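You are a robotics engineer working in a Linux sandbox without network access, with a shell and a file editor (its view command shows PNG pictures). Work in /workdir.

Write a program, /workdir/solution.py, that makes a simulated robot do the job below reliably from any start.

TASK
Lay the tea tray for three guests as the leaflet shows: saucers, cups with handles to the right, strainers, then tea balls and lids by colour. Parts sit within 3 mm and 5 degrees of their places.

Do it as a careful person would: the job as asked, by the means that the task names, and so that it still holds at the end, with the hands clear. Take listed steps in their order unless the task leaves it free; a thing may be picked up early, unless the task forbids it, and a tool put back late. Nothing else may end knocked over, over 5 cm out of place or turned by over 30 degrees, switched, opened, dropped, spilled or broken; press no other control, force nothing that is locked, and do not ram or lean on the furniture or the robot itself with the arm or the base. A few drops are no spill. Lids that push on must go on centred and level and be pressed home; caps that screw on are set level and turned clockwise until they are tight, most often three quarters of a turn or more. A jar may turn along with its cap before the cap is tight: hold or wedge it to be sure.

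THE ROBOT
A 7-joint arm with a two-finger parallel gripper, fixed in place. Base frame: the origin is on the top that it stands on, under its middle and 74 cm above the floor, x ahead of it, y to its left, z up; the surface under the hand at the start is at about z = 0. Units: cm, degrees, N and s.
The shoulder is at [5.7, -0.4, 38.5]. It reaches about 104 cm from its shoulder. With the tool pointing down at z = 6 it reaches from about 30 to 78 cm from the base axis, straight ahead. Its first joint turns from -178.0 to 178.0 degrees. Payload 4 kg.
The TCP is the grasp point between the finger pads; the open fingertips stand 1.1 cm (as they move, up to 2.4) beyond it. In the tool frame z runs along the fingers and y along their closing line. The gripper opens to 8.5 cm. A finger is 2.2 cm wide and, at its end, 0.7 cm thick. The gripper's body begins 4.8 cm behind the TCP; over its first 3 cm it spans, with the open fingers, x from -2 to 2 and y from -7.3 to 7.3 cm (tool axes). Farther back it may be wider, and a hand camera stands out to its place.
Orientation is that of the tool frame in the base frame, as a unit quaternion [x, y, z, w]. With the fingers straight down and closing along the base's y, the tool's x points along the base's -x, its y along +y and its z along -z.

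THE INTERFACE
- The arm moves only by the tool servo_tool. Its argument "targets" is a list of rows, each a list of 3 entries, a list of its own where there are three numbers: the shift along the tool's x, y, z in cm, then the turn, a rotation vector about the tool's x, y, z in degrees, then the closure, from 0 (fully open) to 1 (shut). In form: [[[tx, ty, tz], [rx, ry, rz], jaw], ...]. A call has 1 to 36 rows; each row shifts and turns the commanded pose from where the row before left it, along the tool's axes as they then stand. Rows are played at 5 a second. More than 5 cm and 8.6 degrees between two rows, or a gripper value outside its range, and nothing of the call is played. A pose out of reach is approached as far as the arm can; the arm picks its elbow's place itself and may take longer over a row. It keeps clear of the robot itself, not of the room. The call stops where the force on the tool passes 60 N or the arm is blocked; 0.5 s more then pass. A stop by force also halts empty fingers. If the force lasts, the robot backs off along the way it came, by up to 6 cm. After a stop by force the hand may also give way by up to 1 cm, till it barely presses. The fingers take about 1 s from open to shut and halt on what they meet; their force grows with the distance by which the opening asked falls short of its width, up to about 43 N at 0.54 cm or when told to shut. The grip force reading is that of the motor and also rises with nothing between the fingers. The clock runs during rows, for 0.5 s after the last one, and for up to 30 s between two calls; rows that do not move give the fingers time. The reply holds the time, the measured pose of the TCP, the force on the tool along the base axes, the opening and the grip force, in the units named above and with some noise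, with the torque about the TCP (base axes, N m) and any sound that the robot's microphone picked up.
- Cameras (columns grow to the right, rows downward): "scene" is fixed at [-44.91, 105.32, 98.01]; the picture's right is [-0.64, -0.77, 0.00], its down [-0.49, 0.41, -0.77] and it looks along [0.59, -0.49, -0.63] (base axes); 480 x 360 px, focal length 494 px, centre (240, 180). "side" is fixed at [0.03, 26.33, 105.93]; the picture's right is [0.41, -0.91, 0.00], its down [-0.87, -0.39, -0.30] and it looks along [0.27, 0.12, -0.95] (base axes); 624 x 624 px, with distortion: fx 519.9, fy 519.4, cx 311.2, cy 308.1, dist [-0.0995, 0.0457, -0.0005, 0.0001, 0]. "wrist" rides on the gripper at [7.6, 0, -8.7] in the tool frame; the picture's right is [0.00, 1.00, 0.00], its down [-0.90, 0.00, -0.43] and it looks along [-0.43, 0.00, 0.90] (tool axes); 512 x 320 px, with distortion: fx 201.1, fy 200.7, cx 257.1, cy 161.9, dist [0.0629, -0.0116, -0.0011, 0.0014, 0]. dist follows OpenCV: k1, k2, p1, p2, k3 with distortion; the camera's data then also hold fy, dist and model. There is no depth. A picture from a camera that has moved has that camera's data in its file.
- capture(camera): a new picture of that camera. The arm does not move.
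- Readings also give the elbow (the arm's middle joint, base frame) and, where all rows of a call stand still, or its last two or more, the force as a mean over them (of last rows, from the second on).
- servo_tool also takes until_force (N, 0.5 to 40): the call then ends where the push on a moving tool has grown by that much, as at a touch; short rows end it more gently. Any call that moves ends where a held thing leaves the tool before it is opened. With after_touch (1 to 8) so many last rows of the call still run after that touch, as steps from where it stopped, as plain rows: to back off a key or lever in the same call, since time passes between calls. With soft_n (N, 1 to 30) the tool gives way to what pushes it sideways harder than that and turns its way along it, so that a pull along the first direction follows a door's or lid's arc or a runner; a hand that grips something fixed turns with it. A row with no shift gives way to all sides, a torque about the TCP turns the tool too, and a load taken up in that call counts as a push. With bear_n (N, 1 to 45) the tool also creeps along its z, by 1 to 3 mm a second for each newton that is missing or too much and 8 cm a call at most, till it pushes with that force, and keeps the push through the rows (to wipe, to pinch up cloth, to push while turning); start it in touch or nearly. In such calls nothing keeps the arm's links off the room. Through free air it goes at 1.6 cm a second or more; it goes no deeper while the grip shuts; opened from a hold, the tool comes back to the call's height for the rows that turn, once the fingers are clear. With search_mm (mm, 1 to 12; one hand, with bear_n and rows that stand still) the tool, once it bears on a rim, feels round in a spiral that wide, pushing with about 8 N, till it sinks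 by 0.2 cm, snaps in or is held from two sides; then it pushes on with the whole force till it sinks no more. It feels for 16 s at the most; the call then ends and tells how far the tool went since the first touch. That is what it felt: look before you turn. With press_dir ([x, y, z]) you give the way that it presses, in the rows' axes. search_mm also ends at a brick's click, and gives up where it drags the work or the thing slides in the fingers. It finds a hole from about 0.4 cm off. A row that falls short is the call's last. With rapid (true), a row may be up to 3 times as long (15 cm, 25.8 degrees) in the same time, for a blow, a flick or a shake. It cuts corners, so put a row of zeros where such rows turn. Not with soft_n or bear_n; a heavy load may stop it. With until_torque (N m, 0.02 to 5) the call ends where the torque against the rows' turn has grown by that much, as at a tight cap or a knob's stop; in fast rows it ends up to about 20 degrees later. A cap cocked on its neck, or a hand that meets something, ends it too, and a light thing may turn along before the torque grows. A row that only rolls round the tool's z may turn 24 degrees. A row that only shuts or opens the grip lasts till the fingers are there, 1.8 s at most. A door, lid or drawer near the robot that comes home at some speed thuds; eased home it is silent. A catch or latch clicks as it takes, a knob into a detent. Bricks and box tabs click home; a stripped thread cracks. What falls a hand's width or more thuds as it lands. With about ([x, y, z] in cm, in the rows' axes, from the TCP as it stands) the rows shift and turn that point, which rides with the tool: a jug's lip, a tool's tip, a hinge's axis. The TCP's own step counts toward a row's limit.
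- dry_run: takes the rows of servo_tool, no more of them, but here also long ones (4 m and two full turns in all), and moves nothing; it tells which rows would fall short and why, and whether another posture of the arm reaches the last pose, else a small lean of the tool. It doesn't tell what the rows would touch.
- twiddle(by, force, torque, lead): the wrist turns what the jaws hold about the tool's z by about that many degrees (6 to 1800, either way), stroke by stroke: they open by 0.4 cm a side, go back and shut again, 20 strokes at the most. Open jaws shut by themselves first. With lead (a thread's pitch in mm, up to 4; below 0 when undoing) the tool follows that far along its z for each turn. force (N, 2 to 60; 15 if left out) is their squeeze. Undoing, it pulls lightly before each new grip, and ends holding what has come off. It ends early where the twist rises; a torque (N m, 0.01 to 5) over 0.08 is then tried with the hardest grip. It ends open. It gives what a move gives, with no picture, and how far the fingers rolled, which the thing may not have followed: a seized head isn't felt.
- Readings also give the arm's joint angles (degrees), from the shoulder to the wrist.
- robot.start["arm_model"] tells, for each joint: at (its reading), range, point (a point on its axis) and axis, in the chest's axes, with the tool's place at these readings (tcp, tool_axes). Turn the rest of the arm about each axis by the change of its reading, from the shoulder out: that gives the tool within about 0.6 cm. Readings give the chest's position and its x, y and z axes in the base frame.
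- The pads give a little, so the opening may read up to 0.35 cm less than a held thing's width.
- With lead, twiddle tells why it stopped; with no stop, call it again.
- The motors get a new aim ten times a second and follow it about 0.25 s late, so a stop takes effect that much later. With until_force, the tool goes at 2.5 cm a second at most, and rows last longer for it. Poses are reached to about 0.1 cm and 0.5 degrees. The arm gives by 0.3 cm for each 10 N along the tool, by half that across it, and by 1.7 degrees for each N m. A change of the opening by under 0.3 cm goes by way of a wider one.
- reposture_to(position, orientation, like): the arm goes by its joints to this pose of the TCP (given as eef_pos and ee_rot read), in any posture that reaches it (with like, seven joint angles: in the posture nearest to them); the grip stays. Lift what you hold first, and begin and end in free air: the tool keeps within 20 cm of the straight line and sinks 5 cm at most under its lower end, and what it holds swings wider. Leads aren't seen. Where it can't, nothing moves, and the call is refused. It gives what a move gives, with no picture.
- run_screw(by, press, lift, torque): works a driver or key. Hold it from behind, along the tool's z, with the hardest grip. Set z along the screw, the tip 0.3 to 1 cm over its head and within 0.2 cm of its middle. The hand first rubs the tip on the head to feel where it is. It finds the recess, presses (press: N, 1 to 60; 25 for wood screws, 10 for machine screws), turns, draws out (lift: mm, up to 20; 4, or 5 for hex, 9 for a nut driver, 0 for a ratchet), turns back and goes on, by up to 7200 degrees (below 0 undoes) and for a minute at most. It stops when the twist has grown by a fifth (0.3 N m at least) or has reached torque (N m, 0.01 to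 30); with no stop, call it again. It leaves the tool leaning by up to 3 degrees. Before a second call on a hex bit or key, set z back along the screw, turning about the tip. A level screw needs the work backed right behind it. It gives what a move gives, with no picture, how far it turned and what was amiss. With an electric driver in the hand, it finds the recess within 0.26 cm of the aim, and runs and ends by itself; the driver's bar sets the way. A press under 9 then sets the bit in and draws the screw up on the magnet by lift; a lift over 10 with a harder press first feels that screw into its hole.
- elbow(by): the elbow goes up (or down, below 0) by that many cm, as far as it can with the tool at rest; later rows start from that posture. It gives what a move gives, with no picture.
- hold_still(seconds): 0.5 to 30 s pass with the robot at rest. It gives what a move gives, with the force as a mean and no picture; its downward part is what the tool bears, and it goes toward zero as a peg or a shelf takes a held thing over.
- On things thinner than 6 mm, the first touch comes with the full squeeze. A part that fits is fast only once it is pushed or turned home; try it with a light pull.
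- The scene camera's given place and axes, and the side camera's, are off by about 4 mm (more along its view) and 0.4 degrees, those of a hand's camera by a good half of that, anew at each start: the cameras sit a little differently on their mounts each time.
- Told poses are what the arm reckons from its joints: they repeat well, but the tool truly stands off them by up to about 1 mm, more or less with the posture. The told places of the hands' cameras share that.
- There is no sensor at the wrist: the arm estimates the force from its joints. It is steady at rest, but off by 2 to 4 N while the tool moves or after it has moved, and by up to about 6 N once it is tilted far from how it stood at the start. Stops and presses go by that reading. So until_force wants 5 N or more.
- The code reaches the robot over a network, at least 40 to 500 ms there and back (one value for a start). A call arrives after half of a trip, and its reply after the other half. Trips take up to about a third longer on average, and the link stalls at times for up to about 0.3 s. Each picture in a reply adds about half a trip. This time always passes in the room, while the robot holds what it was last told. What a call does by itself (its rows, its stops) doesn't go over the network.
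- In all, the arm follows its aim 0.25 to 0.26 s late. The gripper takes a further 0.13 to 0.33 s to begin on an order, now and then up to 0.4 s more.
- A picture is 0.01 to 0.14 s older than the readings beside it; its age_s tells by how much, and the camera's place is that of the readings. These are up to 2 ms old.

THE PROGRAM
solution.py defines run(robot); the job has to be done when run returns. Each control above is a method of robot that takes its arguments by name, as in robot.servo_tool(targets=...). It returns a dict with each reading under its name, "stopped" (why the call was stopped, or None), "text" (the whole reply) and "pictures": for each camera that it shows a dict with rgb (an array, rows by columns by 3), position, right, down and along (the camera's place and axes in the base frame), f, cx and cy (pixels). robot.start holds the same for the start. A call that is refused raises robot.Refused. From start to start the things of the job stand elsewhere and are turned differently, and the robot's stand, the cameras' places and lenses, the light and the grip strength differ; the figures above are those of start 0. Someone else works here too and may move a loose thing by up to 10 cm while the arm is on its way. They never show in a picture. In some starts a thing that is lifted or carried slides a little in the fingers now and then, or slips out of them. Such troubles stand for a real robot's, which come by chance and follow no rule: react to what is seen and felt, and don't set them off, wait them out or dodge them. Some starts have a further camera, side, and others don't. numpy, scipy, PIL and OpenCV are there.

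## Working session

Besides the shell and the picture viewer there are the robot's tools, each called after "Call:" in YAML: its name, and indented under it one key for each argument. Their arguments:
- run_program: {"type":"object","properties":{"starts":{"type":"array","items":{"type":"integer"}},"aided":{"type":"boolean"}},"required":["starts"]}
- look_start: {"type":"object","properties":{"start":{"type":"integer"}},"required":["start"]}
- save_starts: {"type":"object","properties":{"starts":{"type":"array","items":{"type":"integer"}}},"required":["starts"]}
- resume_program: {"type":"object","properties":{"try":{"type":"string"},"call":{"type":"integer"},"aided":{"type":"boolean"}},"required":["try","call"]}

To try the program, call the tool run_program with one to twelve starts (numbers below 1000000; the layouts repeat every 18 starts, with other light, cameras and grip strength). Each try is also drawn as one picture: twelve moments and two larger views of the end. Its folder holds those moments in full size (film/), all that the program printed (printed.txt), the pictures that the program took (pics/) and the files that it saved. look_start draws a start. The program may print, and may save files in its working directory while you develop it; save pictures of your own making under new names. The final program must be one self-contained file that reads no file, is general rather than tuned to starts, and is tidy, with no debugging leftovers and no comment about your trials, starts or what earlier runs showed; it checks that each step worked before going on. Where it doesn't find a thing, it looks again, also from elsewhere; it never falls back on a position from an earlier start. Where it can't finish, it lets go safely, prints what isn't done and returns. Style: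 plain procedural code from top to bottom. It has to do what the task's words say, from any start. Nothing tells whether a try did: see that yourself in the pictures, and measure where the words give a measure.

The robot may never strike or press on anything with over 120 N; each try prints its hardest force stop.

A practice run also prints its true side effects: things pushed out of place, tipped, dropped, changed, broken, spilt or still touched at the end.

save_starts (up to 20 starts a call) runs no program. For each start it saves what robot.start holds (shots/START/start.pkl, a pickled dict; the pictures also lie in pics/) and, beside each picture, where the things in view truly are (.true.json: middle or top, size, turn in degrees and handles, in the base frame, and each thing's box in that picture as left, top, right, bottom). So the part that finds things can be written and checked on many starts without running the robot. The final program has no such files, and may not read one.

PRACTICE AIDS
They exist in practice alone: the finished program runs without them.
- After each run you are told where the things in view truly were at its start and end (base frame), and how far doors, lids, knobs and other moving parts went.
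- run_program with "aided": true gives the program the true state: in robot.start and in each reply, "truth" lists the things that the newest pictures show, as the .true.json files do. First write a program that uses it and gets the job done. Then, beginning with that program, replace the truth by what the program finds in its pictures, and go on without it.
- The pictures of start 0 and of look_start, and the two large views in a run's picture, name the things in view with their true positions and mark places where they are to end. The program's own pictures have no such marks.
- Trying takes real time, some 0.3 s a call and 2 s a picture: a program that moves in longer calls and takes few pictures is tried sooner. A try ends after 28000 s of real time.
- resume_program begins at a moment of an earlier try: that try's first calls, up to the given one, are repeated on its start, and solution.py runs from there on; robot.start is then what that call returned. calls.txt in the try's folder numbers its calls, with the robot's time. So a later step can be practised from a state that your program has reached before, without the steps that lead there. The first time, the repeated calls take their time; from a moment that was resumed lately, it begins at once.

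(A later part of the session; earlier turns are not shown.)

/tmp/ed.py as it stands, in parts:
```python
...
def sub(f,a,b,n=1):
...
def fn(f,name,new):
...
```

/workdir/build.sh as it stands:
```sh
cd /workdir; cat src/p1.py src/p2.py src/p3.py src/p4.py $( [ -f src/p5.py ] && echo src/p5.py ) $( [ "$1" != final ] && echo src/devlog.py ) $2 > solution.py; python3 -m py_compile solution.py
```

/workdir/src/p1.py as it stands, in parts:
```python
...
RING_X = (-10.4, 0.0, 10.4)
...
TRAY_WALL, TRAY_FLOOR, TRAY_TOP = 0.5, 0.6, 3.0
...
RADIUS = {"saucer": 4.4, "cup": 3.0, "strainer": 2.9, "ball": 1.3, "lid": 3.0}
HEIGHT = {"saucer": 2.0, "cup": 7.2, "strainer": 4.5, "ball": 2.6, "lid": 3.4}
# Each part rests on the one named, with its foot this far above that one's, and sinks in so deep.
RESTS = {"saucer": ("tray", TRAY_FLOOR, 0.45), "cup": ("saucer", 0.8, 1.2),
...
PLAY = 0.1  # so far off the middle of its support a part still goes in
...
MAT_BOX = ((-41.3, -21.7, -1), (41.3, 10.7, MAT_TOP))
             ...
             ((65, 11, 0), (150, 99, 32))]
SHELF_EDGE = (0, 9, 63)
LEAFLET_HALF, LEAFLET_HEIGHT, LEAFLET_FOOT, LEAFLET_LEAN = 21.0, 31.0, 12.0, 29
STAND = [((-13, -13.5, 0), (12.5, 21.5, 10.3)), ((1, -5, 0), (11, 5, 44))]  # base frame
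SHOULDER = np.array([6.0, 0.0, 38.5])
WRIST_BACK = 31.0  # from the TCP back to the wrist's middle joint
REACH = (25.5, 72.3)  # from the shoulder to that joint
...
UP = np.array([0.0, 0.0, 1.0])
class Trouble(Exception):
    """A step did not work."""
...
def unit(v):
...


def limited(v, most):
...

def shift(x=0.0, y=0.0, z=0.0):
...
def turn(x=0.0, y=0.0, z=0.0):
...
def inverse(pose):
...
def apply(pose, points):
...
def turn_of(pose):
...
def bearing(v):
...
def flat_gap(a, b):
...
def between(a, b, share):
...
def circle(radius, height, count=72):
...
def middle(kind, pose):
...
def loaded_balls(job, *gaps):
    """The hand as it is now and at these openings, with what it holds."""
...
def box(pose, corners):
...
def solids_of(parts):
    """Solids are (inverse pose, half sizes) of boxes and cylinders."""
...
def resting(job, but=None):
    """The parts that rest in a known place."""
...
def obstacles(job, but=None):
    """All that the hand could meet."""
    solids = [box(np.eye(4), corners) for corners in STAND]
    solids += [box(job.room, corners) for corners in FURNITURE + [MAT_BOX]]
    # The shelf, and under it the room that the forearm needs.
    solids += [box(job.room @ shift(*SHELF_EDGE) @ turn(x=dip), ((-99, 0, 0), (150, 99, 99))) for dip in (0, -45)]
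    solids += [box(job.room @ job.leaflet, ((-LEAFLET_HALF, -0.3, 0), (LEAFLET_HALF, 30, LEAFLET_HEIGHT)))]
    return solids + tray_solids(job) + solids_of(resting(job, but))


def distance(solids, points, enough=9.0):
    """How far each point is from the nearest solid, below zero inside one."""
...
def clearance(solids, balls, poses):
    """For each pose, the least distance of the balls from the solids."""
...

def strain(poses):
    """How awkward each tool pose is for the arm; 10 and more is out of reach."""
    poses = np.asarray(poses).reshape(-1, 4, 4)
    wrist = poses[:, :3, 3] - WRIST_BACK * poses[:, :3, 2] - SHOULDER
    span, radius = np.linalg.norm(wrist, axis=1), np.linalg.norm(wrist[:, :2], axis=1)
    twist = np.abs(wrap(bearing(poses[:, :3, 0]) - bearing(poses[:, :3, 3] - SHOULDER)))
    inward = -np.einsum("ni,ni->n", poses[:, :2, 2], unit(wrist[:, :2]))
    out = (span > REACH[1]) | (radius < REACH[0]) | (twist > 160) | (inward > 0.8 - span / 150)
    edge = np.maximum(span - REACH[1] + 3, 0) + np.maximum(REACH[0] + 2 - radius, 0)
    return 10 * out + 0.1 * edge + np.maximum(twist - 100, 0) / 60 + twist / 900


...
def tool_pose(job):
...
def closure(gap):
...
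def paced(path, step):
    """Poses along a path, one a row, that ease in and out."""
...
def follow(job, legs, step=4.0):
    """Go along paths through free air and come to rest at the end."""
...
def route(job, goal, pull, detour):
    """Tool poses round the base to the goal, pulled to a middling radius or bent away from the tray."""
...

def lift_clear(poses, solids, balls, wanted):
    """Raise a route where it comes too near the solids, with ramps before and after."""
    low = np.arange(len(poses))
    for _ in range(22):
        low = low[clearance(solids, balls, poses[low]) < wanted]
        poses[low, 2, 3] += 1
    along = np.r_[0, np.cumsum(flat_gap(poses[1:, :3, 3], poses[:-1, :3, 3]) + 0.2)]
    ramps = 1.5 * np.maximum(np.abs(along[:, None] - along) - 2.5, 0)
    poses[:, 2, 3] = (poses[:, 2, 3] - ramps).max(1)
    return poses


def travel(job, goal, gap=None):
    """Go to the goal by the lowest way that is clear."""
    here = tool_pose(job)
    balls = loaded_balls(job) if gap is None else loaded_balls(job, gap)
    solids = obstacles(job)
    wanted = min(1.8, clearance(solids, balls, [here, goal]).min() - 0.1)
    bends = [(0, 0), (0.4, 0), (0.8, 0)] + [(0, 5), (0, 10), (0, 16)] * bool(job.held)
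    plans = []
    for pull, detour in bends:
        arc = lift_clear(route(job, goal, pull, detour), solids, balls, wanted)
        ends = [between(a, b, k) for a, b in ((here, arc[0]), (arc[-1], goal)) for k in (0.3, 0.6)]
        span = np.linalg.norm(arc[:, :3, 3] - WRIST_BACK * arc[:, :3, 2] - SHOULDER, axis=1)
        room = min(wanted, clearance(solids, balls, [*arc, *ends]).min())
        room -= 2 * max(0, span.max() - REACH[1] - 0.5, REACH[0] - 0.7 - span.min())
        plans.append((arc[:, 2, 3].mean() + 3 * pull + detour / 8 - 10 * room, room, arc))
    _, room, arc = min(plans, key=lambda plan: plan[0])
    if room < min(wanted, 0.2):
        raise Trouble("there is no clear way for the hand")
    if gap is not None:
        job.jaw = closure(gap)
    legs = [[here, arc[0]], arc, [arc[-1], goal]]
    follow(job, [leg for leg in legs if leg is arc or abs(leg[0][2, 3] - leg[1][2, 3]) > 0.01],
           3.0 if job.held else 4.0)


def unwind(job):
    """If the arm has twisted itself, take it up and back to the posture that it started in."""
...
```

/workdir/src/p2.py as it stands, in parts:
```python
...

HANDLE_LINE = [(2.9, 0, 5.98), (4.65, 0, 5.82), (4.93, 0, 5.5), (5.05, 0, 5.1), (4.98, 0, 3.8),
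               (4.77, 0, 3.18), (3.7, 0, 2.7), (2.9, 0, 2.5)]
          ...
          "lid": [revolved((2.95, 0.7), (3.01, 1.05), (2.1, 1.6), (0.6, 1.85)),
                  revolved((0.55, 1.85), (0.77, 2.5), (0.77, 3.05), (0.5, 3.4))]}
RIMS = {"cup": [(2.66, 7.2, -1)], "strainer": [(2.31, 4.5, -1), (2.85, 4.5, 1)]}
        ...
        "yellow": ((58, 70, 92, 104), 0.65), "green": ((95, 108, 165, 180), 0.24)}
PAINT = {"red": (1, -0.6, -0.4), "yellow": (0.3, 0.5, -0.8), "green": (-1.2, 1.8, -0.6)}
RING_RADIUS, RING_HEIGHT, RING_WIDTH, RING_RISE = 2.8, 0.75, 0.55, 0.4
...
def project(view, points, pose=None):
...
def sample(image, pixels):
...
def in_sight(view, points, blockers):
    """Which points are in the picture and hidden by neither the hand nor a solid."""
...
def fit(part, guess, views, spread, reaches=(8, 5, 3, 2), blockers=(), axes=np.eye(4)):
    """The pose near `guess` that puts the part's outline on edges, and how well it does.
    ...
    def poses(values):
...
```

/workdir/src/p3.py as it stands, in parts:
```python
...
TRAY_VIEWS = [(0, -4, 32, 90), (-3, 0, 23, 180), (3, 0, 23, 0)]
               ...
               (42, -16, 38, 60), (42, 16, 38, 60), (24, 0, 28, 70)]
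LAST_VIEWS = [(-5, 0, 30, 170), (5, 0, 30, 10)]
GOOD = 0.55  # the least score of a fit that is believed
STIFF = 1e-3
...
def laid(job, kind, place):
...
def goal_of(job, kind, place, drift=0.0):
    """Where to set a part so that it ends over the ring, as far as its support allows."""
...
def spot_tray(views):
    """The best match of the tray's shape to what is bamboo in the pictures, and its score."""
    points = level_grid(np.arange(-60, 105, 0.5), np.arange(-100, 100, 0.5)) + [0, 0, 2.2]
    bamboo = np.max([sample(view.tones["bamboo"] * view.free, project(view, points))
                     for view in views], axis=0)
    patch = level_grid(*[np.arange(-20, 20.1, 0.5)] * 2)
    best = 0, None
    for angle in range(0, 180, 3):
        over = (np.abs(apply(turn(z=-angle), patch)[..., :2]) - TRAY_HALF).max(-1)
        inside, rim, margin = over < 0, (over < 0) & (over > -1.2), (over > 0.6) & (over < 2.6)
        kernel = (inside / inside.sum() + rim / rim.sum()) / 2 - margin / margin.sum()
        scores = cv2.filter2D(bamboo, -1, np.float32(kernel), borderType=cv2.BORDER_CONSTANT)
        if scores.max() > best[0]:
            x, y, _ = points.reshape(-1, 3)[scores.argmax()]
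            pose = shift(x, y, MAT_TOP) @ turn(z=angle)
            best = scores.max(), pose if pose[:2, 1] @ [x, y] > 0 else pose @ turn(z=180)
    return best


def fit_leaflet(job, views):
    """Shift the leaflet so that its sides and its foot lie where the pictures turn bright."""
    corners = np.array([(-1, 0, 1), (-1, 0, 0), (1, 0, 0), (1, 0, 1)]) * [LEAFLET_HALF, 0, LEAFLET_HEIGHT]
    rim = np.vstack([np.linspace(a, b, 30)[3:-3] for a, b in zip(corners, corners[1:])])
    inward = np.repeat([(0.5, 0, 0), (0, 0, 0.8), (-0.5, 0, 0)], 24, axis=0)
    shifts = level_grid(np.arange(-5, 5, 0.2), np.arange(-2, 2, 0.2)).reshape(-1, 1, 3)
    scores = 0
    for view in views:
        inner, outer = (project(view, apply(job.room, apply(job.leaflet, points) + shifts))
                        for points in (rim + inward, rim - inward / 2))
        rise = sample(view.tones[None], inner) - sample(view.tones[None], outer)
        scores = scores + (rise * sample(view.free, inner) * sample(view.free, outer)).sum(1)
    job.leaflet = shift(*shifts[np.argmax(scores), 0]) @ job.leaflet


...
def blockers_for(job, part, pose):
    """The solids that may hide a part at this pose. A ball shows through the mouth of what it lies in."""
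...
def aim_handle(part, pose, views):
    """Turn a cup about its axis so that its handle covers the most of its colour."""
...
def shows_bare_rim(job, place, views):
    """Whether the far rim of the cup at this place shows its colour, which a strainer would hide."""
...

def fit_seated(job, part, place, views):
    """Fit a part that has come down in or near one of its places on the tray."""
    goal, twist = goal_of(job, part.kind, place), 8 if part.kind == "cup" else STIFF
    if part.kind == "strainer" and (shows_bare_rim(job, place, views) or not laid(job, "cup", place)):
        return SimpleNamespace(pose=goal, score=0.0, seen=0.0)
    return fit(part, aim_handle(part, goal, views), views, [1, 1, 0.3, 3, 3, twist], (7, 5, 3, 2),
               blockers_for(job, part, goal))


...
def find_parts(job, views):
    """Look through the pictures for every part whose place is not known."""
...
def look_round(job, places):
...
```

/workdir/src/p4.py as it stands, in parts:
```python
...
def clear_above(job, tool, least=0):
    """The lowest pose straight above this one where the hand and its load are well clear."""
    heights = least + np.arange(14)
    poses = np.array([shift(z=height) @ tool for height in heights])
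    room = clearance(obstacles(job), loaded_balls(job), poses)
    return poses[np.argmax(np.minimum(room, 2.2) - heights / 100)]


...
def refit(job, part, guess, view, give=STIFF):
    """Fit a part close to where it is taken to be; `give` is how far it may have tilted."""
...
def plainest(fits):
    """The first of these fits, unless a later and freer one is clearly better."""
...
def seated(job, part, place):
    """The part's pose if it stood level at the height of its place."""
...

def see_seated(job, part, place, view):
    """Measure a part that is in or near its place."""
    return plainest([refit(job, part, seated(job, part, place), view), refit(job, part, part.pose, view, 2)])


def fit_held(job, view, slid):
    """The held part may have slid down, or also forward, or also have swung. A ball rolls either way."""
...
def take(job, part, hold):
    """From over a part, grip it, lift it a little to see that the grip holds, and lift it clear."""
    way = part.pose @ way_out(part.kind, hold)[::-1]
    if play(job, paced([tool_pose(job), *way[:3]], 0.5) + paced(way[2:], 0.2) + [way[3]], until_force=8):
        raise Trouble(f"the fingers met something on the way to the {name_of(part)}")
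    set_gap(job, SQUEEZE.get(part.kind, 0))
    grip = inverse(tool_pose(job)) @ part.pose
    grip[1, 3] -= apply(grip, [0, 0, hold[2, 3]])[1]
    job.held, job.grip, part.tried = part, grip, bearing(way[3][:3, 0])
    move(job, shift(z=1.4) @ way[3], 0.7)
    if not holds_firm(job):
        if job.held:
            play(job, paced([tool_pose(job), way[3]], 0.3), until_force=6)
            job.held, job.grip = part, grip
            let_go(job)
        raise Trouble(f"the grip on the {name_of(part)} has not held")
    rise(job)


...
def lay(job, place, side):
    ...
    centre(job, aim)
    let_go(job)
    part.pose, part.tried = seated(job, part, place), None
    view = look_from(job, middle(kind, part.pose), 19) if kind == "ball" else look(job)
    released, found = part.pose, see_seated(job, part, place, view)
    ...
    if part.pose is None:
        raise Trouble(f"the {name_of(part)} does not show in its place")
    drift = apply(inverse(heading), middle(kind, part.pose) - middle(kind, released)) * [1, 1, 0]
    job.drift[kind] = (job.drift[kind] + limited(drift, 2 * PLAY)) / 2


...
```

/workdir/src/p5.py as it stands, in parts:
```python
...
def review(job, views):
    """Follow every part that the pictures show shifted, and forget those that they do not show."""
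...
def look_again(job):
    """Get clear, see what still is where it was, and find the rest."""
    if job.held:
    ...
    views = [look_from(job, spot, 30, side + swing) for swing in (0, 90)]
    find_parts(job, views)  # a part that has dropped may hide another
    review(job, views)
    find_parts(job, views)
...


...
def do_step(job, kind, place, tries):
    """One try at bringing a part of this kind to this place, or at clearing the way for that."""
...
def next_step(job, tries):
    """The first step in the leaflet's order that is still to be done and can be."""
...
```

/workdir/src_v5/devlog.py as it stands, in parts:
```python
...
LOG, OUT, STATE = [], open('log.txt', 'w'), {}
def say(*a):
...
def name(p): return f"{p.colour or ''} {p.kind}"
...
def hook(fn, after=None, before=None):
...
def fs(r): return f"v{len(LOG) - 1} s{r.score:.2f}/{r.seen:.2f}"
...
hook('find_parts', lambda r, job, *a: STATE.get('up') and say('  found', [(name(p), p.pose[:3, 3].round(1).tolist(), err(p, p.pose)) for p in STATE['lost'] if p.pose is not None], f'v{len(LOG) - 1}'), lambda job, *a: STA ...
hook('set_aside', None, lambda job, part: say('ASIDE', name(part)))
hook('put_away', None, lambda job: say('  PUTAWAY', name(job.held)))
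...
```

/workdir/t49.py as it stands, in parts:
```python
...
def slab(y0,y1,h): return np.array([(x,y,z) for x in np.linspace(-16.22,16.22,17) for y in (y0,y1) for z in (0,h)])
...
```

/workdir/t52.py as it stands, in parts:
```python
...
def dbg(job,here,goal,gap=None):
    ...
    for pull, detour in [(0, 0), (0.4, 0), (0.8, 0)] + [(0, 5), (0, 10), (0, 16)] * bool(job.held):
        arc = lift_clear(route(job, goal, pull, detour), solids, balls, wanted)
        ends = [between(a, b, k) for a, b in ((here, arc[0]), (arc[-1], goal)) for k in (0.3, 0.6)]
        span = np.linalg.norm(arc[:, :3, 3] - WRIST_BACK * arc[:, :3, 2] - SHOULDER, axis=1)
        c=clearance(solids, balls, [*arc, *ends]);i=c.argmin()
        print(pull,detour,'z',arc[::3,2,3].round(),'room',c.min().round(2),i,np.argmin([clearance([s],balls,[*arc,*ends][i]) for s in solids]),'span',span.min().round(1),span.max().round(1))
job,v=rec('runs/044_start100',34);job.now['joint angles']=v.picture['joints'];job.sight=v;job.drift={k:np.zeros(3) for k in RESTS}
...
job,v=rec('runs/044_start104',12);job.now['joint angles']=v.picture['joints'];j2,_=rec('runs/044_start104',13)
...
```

```bash
cd /workdir && cat > /tmp/e11.py <<'EOF'
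exec(open('/tmp/ed.py').read())
fn('src/p1.py','lift_clear','''def lift_clear(poses, solids, balls, wanted):
    """Raise a route where it comes too near the solids, with ramps before and after."""
    low, best, lifts = np.arange(len(poses)), np.full(len(poses), -99.0), np.zeros(len(poses))
    for lift in range(23):
        room = clearance(solids, balls, shift(z=lift) @ poses[low])
        better = room > best[low]
        best[low[better]], lifts[low[better]] = room[better], lift
        low = low[room < wanted]
    along = np.r_[0, np.cumsum(flat_gap(poses[1:, :3, 3], poses[:-1, :3, 3]) + 0.2)]
    ramps = 1.5 * np.maximum(np.abs(along[:, None] - along) - 2.5, 0)
    poses[:, 2, 3] = (poses[:, 2, 3] + lifts - ramps).max(1)
    return poses
''')
sub('src/p1.py','''    if job.held:
        way[1:-1, 2]''','''    if job.held or detour:
        way[1:-1, 2]''')
sub('src/p1.py','''    bends = [(0, 0), (0.4, 0), (0.8, 0)] + [(0, 5), (0, 10), (0, 16)] * bool(job.held)
    plans = []
    for pull, detour in bends:
''','''    plans = []
    for pull, detour in (0, 0), (0.4, 0), (0.8, 0), (0, 5), (0, 10), (0, 16):
        if detour and not job.held and min(plans)[1] > wanted - 0.5:
            break
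''') if 0 else None
fn('src/p1.py','travel','''def travel(job, goal, gap=None):
    """Go to the goal by the lowest way that is clear."""
    here = tool_pose(job)
    balls = loaded_balls(job) if gap is None else loaded_balls(job, gap)
    solids = obstacles(job)
    wanted = min(1.8, clearance(solids, balls, [here, goal]).min() - 0.1)
    plans = []
    for pull, detour in (0, 0), (0.4, 0), (0.8, 0), (0, 5), (0, 10), (0, 16):
        if detour and not job.held and any(room > wanted - 0.5 for _, room, _ in plans):
            break
        arc = lift_clear(route(job, goal, pull, detour), solids, balls, wanted)
        ends = [between(a, b, k) for a, b in ((here, arc[0]), (arc[-1], goal)) for k in (0.3, 0.6)]
        span = np.linalg.norm(arc[:, :3, 3] - WRIST_BACK * arc[:, :3, 2] - SHOULDER, axis=1)
        room = min(wanted, clearance(solids, balls, [*arc, *ends]).min())
        room -= 2 * max(0, span.max() - REACH[1] - 0.5, REACH[0] - 0.7 - span.min())
        plans.append((arc[:, 2, 3].mean() + 3 * pull + detour / 8 - 10 * room, room, arc))
    plans = [plan for plan in plans if plan[1] >= min(wanted, 0.2)]
    if not plans:
        raise Trouble("there is no clear way for the hand")
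    _, _, arc = min(plans, key=lambda plan: plan[0])
    if gap is not None:
        job.jaw = closure(gap)
    legs = [[here, arc[0]], arc, [arc[-1], goal]]
    follow(job, [leg for leg in legs if leg is arc or abs(leg[0][2, 3] - leg[1][2, 3]) > 0.01],
           3.0 if job.held else 4.0)
''')
# tray outline
sub('src/p1.py','''"ball": 2.6, "lid": 3.4}
# Each''','''"ball": 2.6, "lid": 3.4, "tray": TRAY_TOP}
# Each''')
sub('src/p2.py','''HANDLE_LINE = [''','''def slab(front, back, height):
    return np.array([(x, y, z) for x in np.linspace(-16.22, 16.22, 17) for y in (front, back)
                     for z in (0, height)])


HANDLE_LINE = [''')
sub('src/p2.py','''(0.77, 3.05), (0.5, 3.4))]}''','''(0.77, 3.05), (0.5, 3.4))],
          "tray": [slab(-5.55, 5.94, 1.8), slab(5.44, 5.94, 2.95)]}''')
sub('src/p2.py','''"green": (-1.2, 1.8, -0.6)}''','''"green": (-1.2, 1.8, -0.6),
         "bamboo": (0.8, 0.1, -0.9)}''')
sub('src/p3.py','''def fit_leaflet(''','''def follow_tray(job, views, least=0.0):
    """Measure the tray by its outline, and follow it if it has gone farther than `least`."""
    tray, blockers = SimpleNamespace(kind="tray", colour="bamboo"), solids_of(resting(job))
    found = fit(tray, job.tray, views, [0.5, 0.5, STIFF, STIFF, STIFF, 0.5], (6, 4, 2, 2), blockers)
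    if found.seen > 0.5 and found.score < 0.65:
        found = fit(tray, spot_tray(views)[1], views, [2, 2, STIFF, STIFF, STIFF, 4], (10, 7, 4, 2, 2))
    ends = np.outer(RING_X, [1, 0, 0])
    gone = flat_gap(apply(found.pose, ends), apply(job.tray, ends)).max()
    if found.seen > 0.5 and found.score > 0.65 and gone > least:
        for part in resting(job):
            if part.place is not None and gone > 0.3:
                part.pose = found.pose @ inverse(job.tray) @ part.pose
        job.tray = found.pose


def fit_leaflet(''')
sub('src/p3.py','''    best = 0, None
''','''    best = 0, np.eye(4)
''')
sub('src/p3.py','''    fit_leaflet(job, views)
    find_parts''','''    follow_tray(job, views[:len(TRAY_VIEWS)])
    fit_leaflet(job, views)
    find_parts''')
sub('src/p3.py','''LAST_VIEWS =''','''CHECK_VIEWS =''')
fn('src/p3.py','fit_seated','''def shows_ball(job, part, pose, views):
    """Whether a ball's colour shows at this pose."""
    points, blockers, tones = apply(pose, circle(0.6, 1.8, 12)), blockers_for(job, part, pose), []
    for view in views:
        tones += list(sample(view.tones[part.colour], project(view, points))[in_sight(view, points, blockers)])
    return len(tones) > 5 and np.mean(tones) > 0.7


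def fit_seated(job, part, place, views):
    """Fit a part that has come down in or near one of its places on the tray."""
    goal, twist = goal_of(job, part.kind, place), 8 if part.kind == "cup" else STIFF
    if part.kind == "strainer" and (shows_bare_rim(job, place, views) or not laid(job, "cup", place)):
        return SimpleNamespace(pose=goal, score=0.0, seen=0.0)
    inside = part.kind == "ball" and laid(job, "strainer", place)
    found = fit(part, aim_handle(part, goal, views), views, [1, 1, STIFF if inside else 0.3, 3, 3, twist],
                (7, 5, 3, 2), blockers_for(job, part, goal))
    if inside and shows_ball(job, part, found.pose, views):  # down there its edges may be too dark to see
        found.score, found.seen = max(found.score, 0.7), max(found.seen, 1)
    return found
''')
fn('src/p4.py','see_seated','''def see_seated(job, part, place, view):
    """Measure a part that is in or near its place."""
    if part.kind == "ball":
        return fit_seated(job, part, place, [view])
    return plainest([refit(job, part, seated(job, part, place), view), refit(job, part, part.pose, view, 2)])
''')
sub('src/p4.py','''    drift = apply(inverse(heading), middle(kind, part.pose) - middle(kind, released)) * [1, 1, 0]
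    job.drift[kind] = (job.drift[kind] + limited(drift, 2 * PLAY)) / 2
''','''    if found.score > 0.75:
        drift = apply(inverse(heading), middle(kind, part.pose) - middle(kind, released)) * [1, 1, 0]
        job.drift[kind] = (job.drift[kind] + limited(drift, 2 * PLAY)) / 2
''')
sub('src/p5.py','''    find_parts(job, views)  # a part that has dropped may hide another
''','''    follow_tray(job, views, 0.4)
    find_parts(job, views)  # a part that has dropped may hide another
''')
fn('src/p5.py','lay_all','''def check_tray(job):
    """Look at the whole tray, which creeps a little as it is laid, and at what stands on it."""
    views = look_round(job, CHECK_VIEWS)
    follow_tray(job, views)
    review(job, views)
    find_parts(job, views)


def lay_all(job):
    """Do step after step, look again after any trouble, and check the tray after each kind of part."""
    tries, troubled, checked = Counter(), False, "saucer"
    for _ in range(120):
        step = next_step(job, tries)
        stage = step[0] if step else "end"
        try:
            if troubled:
                troubled, checked = False, None
                look_again(job)
            elif checked != stage:
                checked = stage
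                check_tray(job)
            elif step:
                tries[step] += 1
                do_step(job, *step, tries[step] - 1)
            else:
                return
        except (Trouble, job.robot.Refused) as trouble:
            print(f"Looking again: {trouble}.")
            troubled = step is not None
''')
s=open('src/devlog.py').read()
s=s.replace("hook('set_aside'","hook('follow_tray', lambda r, job, *a: say('  follow', fs(STATE['fit']), job.tray[:2, 3], round(bearing(job.tray[:3, 0]), 2), job.tray[:2, 3] - STATE['t0'][:2, 3]), lambda job, *a: STATE.update(t0=job.tray))\nhook('set_aside'",1)
open('src/devlog.py','w').write(s)
EOF
python3 /tmp/e11.py; python3 t52.py
```

```text
ends [2.39 3.08] [  6.97  51.21   9.73 102.73  -0.33   0.15] [  44.12   40.79   18.64 -101.97   -0.36   -0.03]
0 0 z [12. 17. 18. 19. 19. 19. 16. 13. 17. 18. 19.] room -1.86 4 9 span 42.3 51.5
0.4 0 z [12. 17. 18. 18. 17. 15. 13. 13. 16. 18. 19.] room -0.51 2 9 span 42.3 51.5
0.8 0 z [12. 17. 16. 12. 13. 13. 13. 13. 16. 18. 19.] room -0.16 2 9 span 41.1 51.5
0 5 z [12. 17. 17. 16. 13. 13. 13. 14. 17. 18. 19.] room -0.15 2 9 span 40.5 51.5
0 10 z [12. 17. 12. 13. 13. 13. 13. 13. 13. 16. 19.] room -0.49 1 9 span 36.1 51.5
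0 16 z [13. 15. 13. 13. 13. 13. 13. 13. 13. 13. 17.] room 0.28 0 9 span 32.1 51.6
ends [4.4 4.4] [-35.33  25.61  29.94   5.61  -1.11  11.84] [70.23 65.87  9.19  1.77  0.   -0.  ]
0 0 z [30. 29. 27. 25. 22. 20. 18. 16. 14. 12. 10.] room -1.93 13 9 span 38.7 65.9
0.4 0 z [30. 28. 27. 25. 23. 20. 18. 16. 14. 12. 10.] room -1.02 10 9 span 38.7 65.9
0.8 0 z [30. 28. 26. 25. 23. 21. 19. 17. 15. 12. 10.] room -0.62 8 9 span 38.7 65.9
```

```bash
cd /workdir && cat > /tmp/e12.py <<'EOF'
exec(open('/tmp/ed.py').read())
s=open('src/p1.py').read()
s=s.replace('''SHELF_EDGE = (0, 9, 63)
''','''SHELF = ((-99, 9, 63), (150, 99, 99))
''')
s=s.replace('''    # The shelf, and under it the room that the forearm needs.
    solids += [box(job.room @ shift(*SHELF_EDGE) @ turn(x=dip), ((-99, 0, 0), (150, 99, 99))) for dip in (0, -45)]
''','')
s=s.replace('FURNITURE + [MAT_BOX]','FURNITURE + [MAT_BOX, SHELF]')
s=s.replace('''WRIST_BACK = 31.0''','''UPPER_ARM, FOREARM = 42.1, 31.4
WRIST_BACK = 31.0''')
s=s.replace('''def strain(poses):''','''def room_for(job, balls, poses):
    """For each tool pose, the room round the hand, and between the forearm and the shelf."""
    poses = np.asarray(poses).reshape(-1, 4, 4)
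    wrist = poses[:, :3, 3] - WRIST_BACK * poses[:, :3, 2] - SHOULDER
    span, out = np.linalg.norm(wrist, axis=1, keepdims=True), unit(wrist)
    along = np.minimum((UPPER_ARM ** 2 - FOREARM ** 2 + span ** 2) / (2 * span), UPPER_ARM)
    elbow = along * out + np.sqrt(UPPER_ARM ** 2 - along ** 2) * unit(UP - out[:, 2:] * out)
    overhead = distance([box(job.room, SHELF)], SHOULDER + np.linspace(elbow, wrist, 12)).min(0) - 2.7
    return np.minimum(clearance(obstacles(job), balls, poses), overhead)


def strain(poses):''')
s=s.replace('def lift_clear(poses, solids, balls, wanted):\n    """Raise a route where it comes too near the solids,','def lift_clear(job, balls, poses, wanted):\n    """Raise a route where it has too little room,')
s=s.replace('room = clearance(solids, balls, shift(z=lift) @ poses[low])','room = room_for(job, balls, shift(z=lift) @ poses[low])')
s=s.replace('''        low = low[room < wanted]
''','''        low = low[room < wanted]
        if not len(low):
            break
''')
s=s.replace('''    solids = obstacles(job)
    wanted = min(1.8, clearance(solids, balls, [here, goal]).min() - 0.1)''','''    wanted = min(1.8, room_for(job, balls, [here, goal]).min() - 0.1)''')
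s=s.replace('lift_clear(route(job, goal, pull, detour), solids, balls, wanted)','lift_clear(job, balls, route(job, goal, pull, detour), wanted)')
s=s.replace('clearance(solids, balls, [*arc, *ends])','room_for(job, balls, [*arc, *ends])')
s=s.replace('clearance(obstacles(job), loaded_balls(job), poses)','room_for(job, loaded_balls(job), poses)')
open('src/p1.py','w').write(s)
sub('src/p4.py','clearance(obstacles(job), loaded_balls(job), poses)','room_for(job, loaded_balls(job), poses)')
s=open('t52.py').read()
s=s.replace('lift_clear(route(job, goal, pull, detour), solids, balls, wanted)','lift_clear(job, balls, route(job, goal, pull, detour), wanted)').replace('c=clearance(solids, balls,','c=room_for(job, balls,').replace(' * bool(job.held)','')
open('t52.py','w').write(s)
EOF
python3 /tmp/e12.py; python3 t52.py
```

```text
ends [2.39 3.08] [  6.97  51.21   9.73 102.73  -0.33   0.15] [  44.12   40.79   18.64 -101.97   -0.36   -0.03]
0 0 z [18. 22. 22. 22. 22. 20. 16. 13. 17. 18. 19.] room -0.33 2 9 span 42.3 52.6
0.4 0 z [18. 21. 20. 18. 17. 15. 13. 13. 16. 18. 19.] room 0.52 1 9 span 42.3 52.3
0.8 0 z [16. 19. 16. 12. 13. 13. 13. 13. 16. 18. 19.] room 1.25 1 9 span 41.1 52.0
0 5 z [18. 20. 18. 16. 13. 13. 13. 14. 17. 18. 19.] room 0.61 1 9 span 40.5 52.4
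0 10 z [18. 19. 12. 13. 13. 13. 13. 13. 13. 16. 19.] room 0.8 0 9 span 36.1 52.3
0 16 z [17. 16. 13. 13. 13. 13. 13. 13. 13. 13. 17.] room 1.24 0 9 span 32.1 52.1
ends [4.4 4.4] [-35.33  25.61  29.94   5.61  -1.11  11.84] [70.23 65.87  9.19  1.77  0.   -0.  ]
0 0 z [30. 29. 27. 25. 22. 20. 18. 16. 14. 12. 10.] room 0.15 7 8 span 38.7 65.9
0.4 0 z [30. 28. 27. 25. 23. 20. 18. 16. 14. 12. 10.] room -0.08 7 8 span 38.7 65.9
0.8 0 z [30. 28. 26. 25. 23. 21. 19. 17. 15. 12. 10.] room -0.19 6 8 span 38.7 65.9
0 5 z [30. 27. 18. 10. 11. 11.  9.  9.  9.  9.  9.] room 1.84 11 16 span 35.5 65.9
0 10 z [30. 29. 22. 12.  9. 11. 10.  9.  9.  9.  9.] room 1.89 15 16 span 31.6 65.9
0 16 z [30. 29. 22. 12.  9.  9.  9.  9.  9.  9.  9.] room 2.58 13 31 span 26.0 65.9
```

```bash
cd /workdir && cat > /tmp/x_stress.py <<'EOF'

# ---- stress test: let parts fall on the way
DROPS = {'saucer': .25, 'cup': .25, 'strainer': .3, 'ball': .35, 'lid': .35}
_follow, _lay = follow, lay
def lay(job, place, side):
    rng = STATE.setdefault('rng', np.random.default_rng(int(abs(job.tray[0, 3]) * 1e5) % 99991))
    key = job.held.kind, place
    if key not in STATE.setdefault('dropped', set()) and rng.random() < DROPS[job.held.kind]:
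        STATE['drop'] = (0, rng.random()) if rng.random() < .75 else (1, rng.random())
    STATE['dropped'].add(key)
    try: _lay(job, place, side)
    finally: STATE['drop'] = None
def follow(job, legs, step=4.0):
    if STATE.get('drop') and job.held:
        skip, share = STATE['drop']; STATE['drop'] = (skip - 1, share)
        if skip == 0:
            STATE['drop'] = None
            poses = [pose for leg in legs for pose in paced(leg, step)]; poses += poses[-1:] * 4
            k = int(share * (len(poses) - 4)); poses = np.array([tool_pose(job)] + poses[:k + 4])
            steps = inverse(poses[:-1]) @ poses[1:]; wide = closure(min(job.now['finger_gap'] + 1.0, 8.5))
            rows = [[s[:3, 3].tolist(), a.tolist(), job.jaw if i < k else wide] for i, (s, a) in enumerate(zip(steps, turn_of(steps)))]
            if job.held.kind == 'saucer': say('   (saucer may stay)')
            for first in range(0, len(rows), 36): job.now = job.robot.servo_tool(targets=rows[first:first + 36])
            say('!! DROP', name(job.held), tool_pose(job)[:3, 3].round(1), 'room', apply(inverse(job.room), tool_pose(job)[:3, 3]).round(1))
            job.jaw = wide
            if job.held.kind != 'saucer': job.held.pose = job.held = None
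            e = Trouble('dropped'); e.said = 1; raise e
    return _follow(job, legs, step)
_la = look_again
def look_again(job):
    _la(job)
    for p in job.parts:
        if p.pose is None: say('  !! MISSING', name(p), [(t['centre'], t['tilt']) for t in STATE.get('all', {}).values() if t['name'].split()[-1] == p.kind and (not p.colour or t['name'].startswith(p.colour))][-3:])
_lk = look
def look(job):
    v = _lk(job)
    for t in STATE['truth'] or []:
        k = (t['name'], *np.round(t['centre'])); a = STATE.setdefault('all', {}); a.pop(k, None); a[k] = t
    return v
MOST_TRIES = 5
EOF
sed -i "s/'saucer': .25/'saucer': 0/" /tmp/x_stress.py; sh build.sh dev /tmp/x_stress.py
```

```text
(no output)
```

Call:
run_program:
  starts: [112,113,114,115,116,117]
  aided: true

```text
start 112: the program ran to its end; ended at 804 s after 436 calls; force stops 0; side effects: none; picture: runs/045_start112/film.png
truly, at the start (base frame, cm): bamboo tea tray middle [35.6, 42.4, 2.4], turned -89.0 degrees; saucer middle [38.8, 77.5, 1.9], turned -89.0 degrees; yellow tea cup middle [29.4, 2.4, 4.5], turned -78.0 degrees; tea strainer middle [30.7, 19.7, 3.2], turned -89.0 degrees; yellow tea ball middle [15.5, 60.8, 2.2], turned 160.0 degrees; yellow cup lid middle [17.5, 43.6, 2.6], turned 176.0 degrees; saucer middle [26.3, 77.1, 1.9], turned -89.0 degrees; red tea cup middle [40.7, 18.7, 4.5], turned -89.0 degrees; tea strainer middle [20.7, 21.0, 3.2], turned -89.0 degrees; red tea ball middle [16.5, 65.7, 2.2], turned 22.0 degrees; red cup lid middle [15.3, 35.3, 2.6], turned -86.0 degrees; saucer middle [37.6, 65.9, 1.9], turned -89.0 degrees; green tea cup middle [46.4, 6.3, 4.5], turned 19.0 degrees; tea strainer middle [19.9, 11.5, 3.2], turned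 -89.0 degrees; green tea ball middle [26.2, 69.4, 2.2], turned 0.0 degrees; green cup lid middle [21.6, 53.6, 2.6], turned 114.0 degrees
truly, at the end (base frame, cm): bamboo tea tray middle [35.7, 42.4, 2.4], turned -89.0 degrees; saucer middle [35.7, 32.0, 2.5], turned -156.0 degrees; yellow tea cup middle [35.3, 51.5, 5.9], turned -88.0 degrees; tea strainer middle [35.2, 52.7, 8.1], turned -55.0 degrees; yellow tea ball middle [35.2, 52.7, 7.6], turned 141.0 degrees; yellow cup lid middle [35.2, 52.7, 11.4], turned 161.0 degrees; saucer middle [35.5, 42.3, 2.5], turned -161.0 degrees; red tea cup middle [35.6, 41.1, 5.9], turned -85.0 degrees; tea strainer middle [35.5, 42.3, 8.1], turned -81.0 degrees; red tea ball middle [35.5, 42.4, 7.6], turned -2.0 degrees; red cup lid middle [35.5, 42.4, 11.4], turned -107.0 degrees; saucer middle [35.1, 52.7, 2.5], turned -156.0 degrees; green tea cup middle [35.8, 30.8, 5.9], turned -89.0 degrees; tea strainer middle [35.8, 31.9, 8.1], turned 180.0 degrees; green tea ball middle [35.8, 32.0, 7.6], turned -24.0 degrees; green cup lid middle [35.7, 31.9, 11.4], turned 91.0 degrees
Looking again: dropped.
Looking again: it found no way there; nothing moved.
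Looking again: dropped.
The tray is laid.

start 113: the program ran to its end; ended at 920 s after 411 calls; force stops 0; side effects: none; picture: runs/045_start113/film.png
truly, at the start (base frame, cm): bamboo tea tray middle [37.8, 40.0, 2.4], turned -90.0 degrees; saucer middle [41.8, 75.0, 1.9], turned -90.0 degrees; yellow tea cup middle [33.6, 7.7, 4.5], turned -100.0 degrees; tea strainer middle [32.3, 17.5, 3.2], turned -90.0 degrees; yellow tea ball middle [11.1, 59.7, 1.3], turned -111.0 degrees; yellow cup lid middle [26.4, 41.8, 2.6], turned -88.0 degrees; saucer middle [29.3, 75.0, 1.9], turned -90.0 degrees; red tea cup middle [42.3, 16.2, 4.5], turned -90.0 degrees; tea strainer middle [21.3, 24.2, 3.2], turned -132.0 degrees; red tea ball middle [19.0, 64.4, 2.2], turned 124.0 degrees; red cup lid middle [14.1, 36.4, 2.2], turned 79.0 degrees; saucer middle [40.3, 63.5, 1.9], turned -90.0 degrees; green tea cup middle [42.3, 5.2, 4.5], turned -90.0 degrees; tea strainer middle [23.1, 8.8, 3.2], turned 122.0 degrees; green tea ball middle [31.3, 61.6, 2.2], turned -140.0 degrees; green cup lid middle [24.1, 55.3, 2.6], turned -104.0 degrees
truly, at the end (base frame, cm): bamboo tea tray middle [37.9, 40.0, 2.4], turned -90.0 degrees; saucer middle [37.6, 29.6, 2.5], turned -159.0 degrees; yellow tea cup middle [37.7, 49.1, 5.9], turned -90.0 degrees; tea strainer middle [37.7, 40.0, 8.1], turned -87.0 degrees; yellow tea ball middle [34.0, 44.4, 2.8], turned 71.0 degrees; yellow cup lid middle [26.4, 41.8, 2.6], turned -88.0 degrees; saucer middle [37.7, 40.0, 2.5], turned -162.0 degrees; red tea cup middle [37.7, 38.7, 5.9], turned -90.0 degrees; tea strainer middle [37.8, 50.3, 8.1], turned -133.0 degrees; red tea ball middle [37.7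, 40.0, 7.6], turned 96.0 degrees; red cup lid middle [37.7, 40.0, 11.4], turned 51.0 degrees; saucer middle [37.7, 50.4, 2.5], turned -154.0 degrees; green tea cup middle [37.7, 28.3, 5.9], turned -90.0 degrees; tea strainer middle [44.7, -4.8, 2.7], turned -64.0 degrees; green tea ball middle [31.3, 61.6, 2.2], turned -140.0 degrees; green cup lid middle [24.1, 55.3, 2.6], turned -104.0 degrees
Looking again: dropped.
Looking again: dropped.
Looking again: the hand cannot get at the strainer.
Looking again: the strainer is not where it was.
Looking again: the grip on the strainer has not held.
Looking again: the strainer is not where it was.
Looking again: dropped.
Looking again: the hand cannot get at the yellow ball.
Looking again: the hand cannot get at the yellow ball.
Looking again: the hand cannot get at the yellow ball.
Looking again: the hand cannot get at the yellow ball.
Not done: strainer for the green guest, ball for the yellow guest, ball for the green guest, lid for the yellow guest, lid for the green guest.

start 114: the program ran to its end; ended at 870 s after 410 calls; force stops 0; side effects: none; picture: runs/045_start114/film.png
truly, at the start (base frame, cm): bamboo tea tray middle [37.8, 30.0, 2.4], turned -90.0 degrees; saucer middle [41.8, 65.0, 1.9], turned -90.0 degrees; yellow tea cup middle [33.9, -5.9, 4.5], turned -106.0 degrees; tea strainer middle [32.3, 7.5, 3.2], turned -90.0 degrees; yellow tea ball middle [12.0, 43.7, 1.3], turned -91.0 degrees; yellow cup lid middle [12.8, 28.1, 1.7], turned -148.0 degrees; saucer middle [29.3, 65.0, 1.9], turned -90.0 degrees; red tea cup middle [42.3, 6.2, 4.5], turned -90.0 degrees; tea strainer middle [22.3, 9.0, 3.2], turned -90.0 degrees; red tea ball middle [15.9, 57.9, 2.2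], turned -163.0 degrees; red cup lid middle [26.6, 20.3, 2.6], turned -145.0 degrees; saucer middle [40.3, 53.5, 1.9], turned -90.0 degrees; green tea cup middle [53.6, -1.1, 3.6], turned -115.0 degrees; tea strainer middle [20.7, 0.6, 3.2], turned -179.0 degrees; green tea ball middle [28.3, 53.5, 2.4], turned -90.0 degrees; green cup lid middle [26.5, 35.5, 2.6], turned -105.0 degrees
truly, at the end (base frame, cm): bamboo tea tray middle [37.8, 30.0, 2.4], turned -90.0 degrees; saucer middle [37.6, 19.6, 2.5], turned -154.0 degrees; yellow tea cup middle [37.9, 39.2, 5.9], turned -79.0 degrees; tea strainer middle [37.6, 40.4, 8.1], turned -79.0 degrees; yellow tea ball middle [37.5, 40.3, 7.6], turned -123.0 degrees; yellow cup lid middle [37.6, 40.4, 11.4], turned -172.0 degrees; saucer middle [37.6, 40.4, 2.5], turned -156.0 degrees; red tea cup middle [29.2, 30.9, 3.2], turned -45.0 degrees; tea strainer middle [37.5, 19.6, 8.1], turned -138.0 degrees; red tea ball middle [15.9, 57.9, 2.2], turned -163.0 degrees; red cup lid middle [26.6, 20.3, 2.6], turned -145.0 degrees; saucer middle [37.6, 30.0, 2.5], turned -153.0 degrees; green tea cup middle [37.5, 18.3, 5.9], turned -90.0 degrees; tea strainer middle [20.7, 0.6, 3.2], turned -179.0 degrees; green tea ball middle [37.7, 19.5, 7.6], turned 171.0 degrees; green cup lid middle [37.5, 19.6, 11.4], turned 162.0 degrees
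Looking again: dropped.
Looking again: the hand cannot get at the red cup.
Looking again: the hand cannot get at the red cup.
Looking again: the hand cannot get at the red cup.
Looking again: the hand cannot get at the red cup.
Looking again: dropped.
Looking again: the arm fell 2.8 cm short.
Looking again: dropped.
Not done: cup for the red guest, strainer for the red guest, ball for the red guest, lid for the red guest.

start 115: the program ran to its end; ended at 819 s after 362 calls; force stops 0; side effects: none; picture: runs/045_start115/film.png
truly, at the start (base frame, cm): bamboo tea tray middle [37.8, 40.0, 2.4], turned -90.0 degrees; saucer middle [41.8, 75.0, 1.9], turned -90.0 degrees; yellow tea cup middle [31.3, 5.2, 4.5], turned -90.0 degrees; tea strainer middle [32.3, 17.5, 3.2], turned -90.0 degrees; yellow tea ball middle [11.6, 57.1, 1.3], turned -137.0 degrees; yellow cup lid middle [12.1, 33.4, 1.7], turned 33.0 degrees; saucer middle [29.3, 75.0, 1.9], turned -90.0 degrees; red tea cup middle [42.3, 16.2, 4.5], turned -90.0 degrees; tea strainer middle [22.3, 19.0, 3.2], turned -90.0 degrees; red tea ball middle [18.6, 63.7, 2.2], turned -134.0 degrees; red cup lid middle [26.4, 27.3, 2.6], turned 14.0 degrees; saucer middle [40.3, 63.5, 1.9], turned -90.0 degrees; green tea cup middle [45.5, -4.0, 3.8], turned -32.0 degrees; tea strainer middle [22.9, 10.7, 3.2], turned -21.0 degrees; green tea ball middle [28.3, 63.5, 2.4], turned -90.0 degrees; green cup lid middle [14.5, 44.7, 2.3], turned -83.0 degrees
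truly, at the end (base frame, cm): bamboo tea tray middle [37.9, 40.0, 2.4], turned -90.0 degrees; saucer middle [37.7, 29.6, 2.5], turned -158.0 degrees; yellow tea cup middle [37.7, 49.1, 5.9], turned -90.0 degrees; tea strainer middle [37.7, 50.4, 8.1], turned -41.0 degrees; yellow tea ball middle [37.7, 50.4, 7.6], turned -110.0 degrees; yellow cup lid middle [37.8, 50.4, 11.4], turned 10.0 degrees; saucer middle [37.7, 40.0, 2.5], turned -162.0 degrees; red tea cup middle [37.8, 38.7, 5.9], turned -89.0 degrees; tea strainer middle [37.8, 40.0, 8.1], turned -30.0 degrees; red tea ball middle [37.7, 40.0, 7.6], turned -162.0 degrees; red cup lid middle [37.7, 39.9, 11.4], turned 13.0 degrees; saucer middle [37.7, 50.4, 2.5], turned -154.0 degrees; green tea cup middle [45.5, -4.0, 3.8], turned -33.0 degrees; tea strainer middle [22.9, 10.7, 3.2], turned -21.0 degrees; green tea ball middle [28.3, 63.5, 2.4], turned -90.0 degrees; green cup lid middle [14.4, 44.7, 2.3], turned -83.0 degrees
Looking again: the fingers met something on the way to the green cup.
Looking again: the fingers met something on the way to the green cup.
Looking again: the fingers met something on the way to the green cup.
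Looking again: the fingers met something on the way to the green cup.
Looking again: the fingers met something on the way to the green cup.
Looking again: dropped.
Looking again: dropped.
Not done: cup for the green guest, strainer for the green guest, ball for the green guest, lid for the green guest.

start 116: the program ran to its end; ended at 999 s after 439 calls; force stops 0; side effects: none; picture: runs/045_start116/film.png
truly, at the start (base frame, cm): bamboo tea tray middle [55.0, 1.6, 2.4], turned -135.0 degrees; saucer middle [82.6, 23.5, 1.9], turned -135.0 degrees; yellow tea cup middle [23.3, -24.4, 4.5], turned -141.0 degrees; tea strainer middle [35.2, -10.5, 3.2], turned -135.0 degrees; yellow tea ball middle [51.8, 32.3, 1.3], turned -144.0 degrees; yellow cup lid middle [46.5, 10.6, 2.6], turned -69.0 degrees; saucer middle [73.8, 32.3, 1.9], turned -135.0 degrees; red tea cup middle [42.4, -18.3, 4.5], turned -168.0 degrees; tea strainer middle [31.9, -1.6, 3.2], turned -43.0 degrees; red tea ball middle [57.6, 34.5, 2.2], turned 97.0 degrees; red cup lid middle [31.8, 12.1, 2.2], turned -166.0 degrees; saucer middle [73.4, 16.4, 1.9], turned -135.0 degrees; green tea cup middle [36.0, -29.4, 4.5], turned -80.0 degrees; tea strainer middle [25.7, -9.7, 3.2], turned 133.0 degrees; green tea ball middle [68.7, 24.7, 2.2], turned 29.0 degrees; green cup lid middle [54.0, 21.1, 2.6], turned -1.0 degrees
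truly, at the end (base frame, cm): bamboo tea tray middle [55.0, 1.6, 2.4], turned -135.0 degrees; saucer middle [47.5, -5.7, 2.5], turned 160.0 degrees; yellow tea cup middle [61.3, 8.1, 5.9], turned -136.0 degrees; tea strainer middle [62.3, 9.0, 8.1], turned -104.0 degrees; yellow tea ball middle [62.3, 9.0, 7.6], turned -92.0 degrees; yellow cup lid middle [62.2, 9.1, 11.4], turned -76.0 degrees; saucer middle [54.9, 1.7, 2.5], turned 157.0 degrees; red tea cup middle [54.1, 0.7, 5.9], turned -134.0 degrees; tea strainer middle [48.3, 0.9, 4.5], turned -36.0 degrees; red tea ball middle [54.9, 1.7, 7.6], turned 65.0 degrees; red cup lid middle [54.9, 1.7, 11.4], turned 165.0 degrees; saucer middle [62.3, 9.0, 2.5], turned 160.0 degrees; green tea cup middle [46.7, -6.7, 5.9], turned -135.0 degrees; tea strainer middle [54.9, 1.7, 8.1], turned -135.0 degrees; green tea ball middle [68.7, 24.7, 2.2], turned 29.0 degrees; green cup lid middle [30.2, -21.6, 2.6], turned -43.0 degrees
Looking again: dropped.
Looking again: the hand cannot get at the strainer.
Looking again: the strainer is not where it was.
Looking again: the strainer is not where it was.
Looking again: the strainer is not where it was.
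Not done: strainer for the green guest, ball for the green guest, lid for the green guest.

start 117: the program ran to its end; ended at 1250 s after 519 calls; force stops 0; side effects: none; picture: runs/045_start117/film.png
truly, at the start (base frame, cm): bamboo tea tray middle [37.8, 40.0, 2.4], turned -90.0 degrees; saucer middle [58.4, 71.9, 1.0], turned 21.0 degrees; yellow tea cup middle [32.6, 3.5, 4.5], turned -92.0 degrees; tea strainer middle [32.3, 17.5, 3.2], turned -90.0 degrees; yellow tea ball middle [21.3, 59.0, 2.4], turned -90.0 degrees; yellow cup lid middle [11.3, 52.2, 1.7], turned 71.0 degrees; saucer middle [29.3, 75.0, 1.9], turned -90.0 degrees; red tea cup middle [42.3, 16.2, 4.5], turned -90.0 degrees; tea strainer middle [22.3, 23.6, 3.2], turned 93.0 degrees; red tea ball middle [20.0, 63.3, 2.2], turned -61.0 degrees; red cup lid middle [20.9, 32.4, 2.6], turned -105.0 degrees; saucer middle [40.3, 63.5, 1.9], turned -90.0 degrees; green tea cup middle [46.0, 2.4, 4.5], turned -147.0 degrees; tea strainer middle [21.4, 6.7, 3.2], turned 39.0 degrees; green tea ball middle [32.8, 60.5, 2.2], turned 81.0 degrees; green cup lid middle [25.4, 50.1, 2.6], turned -70.0 degrees
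truly, at the end (base frame, cm): bamboo tea tray middle [37.8, 40.0, 2.4], turned -90.0 degrees; saucer middle [37.6, 29.6, 2.5], turned -62.0 degrees; yellow tea cup middle [37.7, 49.2, 5.9], turned -90.0 degrees; tea strainer middle [37.6, 50.4, 8.1], turned -74.0 degrees; yellow tea ball middle [37.7, 50.7, 7.6], turned -109.0 degrees; yellow cup lid middle [37.5, 50.4, 11.4], turned 42.0 degrees; saucer middle [37.6, 40.0, 2.5], turned -162.0 degrees; red tea cup middle [37.7, 38.8, 5.9], turned -89.0 degrees; tea strainer middle [37.7, 40.1, 8.1], turned 94.0 degrees; red tea ball middle [37.7, 40.0, 7.6], turned -85.0 degrees; red cup lid middle [20.9, 32.4, 2.6], turned -105.0 degrees; saucer middle [37.6, 50.4, 2.5], turned -174.0 degrees; green tea cup middle [37.6, 28.5, 5.9], turned -90.0 degrees; tea strainer middle [23.8, 29.6, 4.0], turned -161.0 degrees; green tea ball middle [32.8, 60.5, 2.2], turned 81.0 degrees; green cup lid middle [25.4, 50.1, 2.6], turned -70.0 degrees
Looking again: the grip on the strainer has not held.
Looking again: dropped.
Looking again: the hand cannot get at the strainer.
Looking again: the hand cannot get at the strainer.
Looking again: the hand cannot get at the strainer.
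Looking again: the hand cannot get at the strainer.
Looking again: dropped.
Looking again: the fingers met something on the way to the red lid.
Looking again: the fingers met something on the way to the red lid.
Looking again: the fingers met something on the way to the red lid.
Looking again: the fingers met something on the way to the red lid.
Looking again: the fingers met something on the way to the red lid.
Not done: strainer for the green guest, ball for the green guest, lid for the red guest, lid for the green guest.
```

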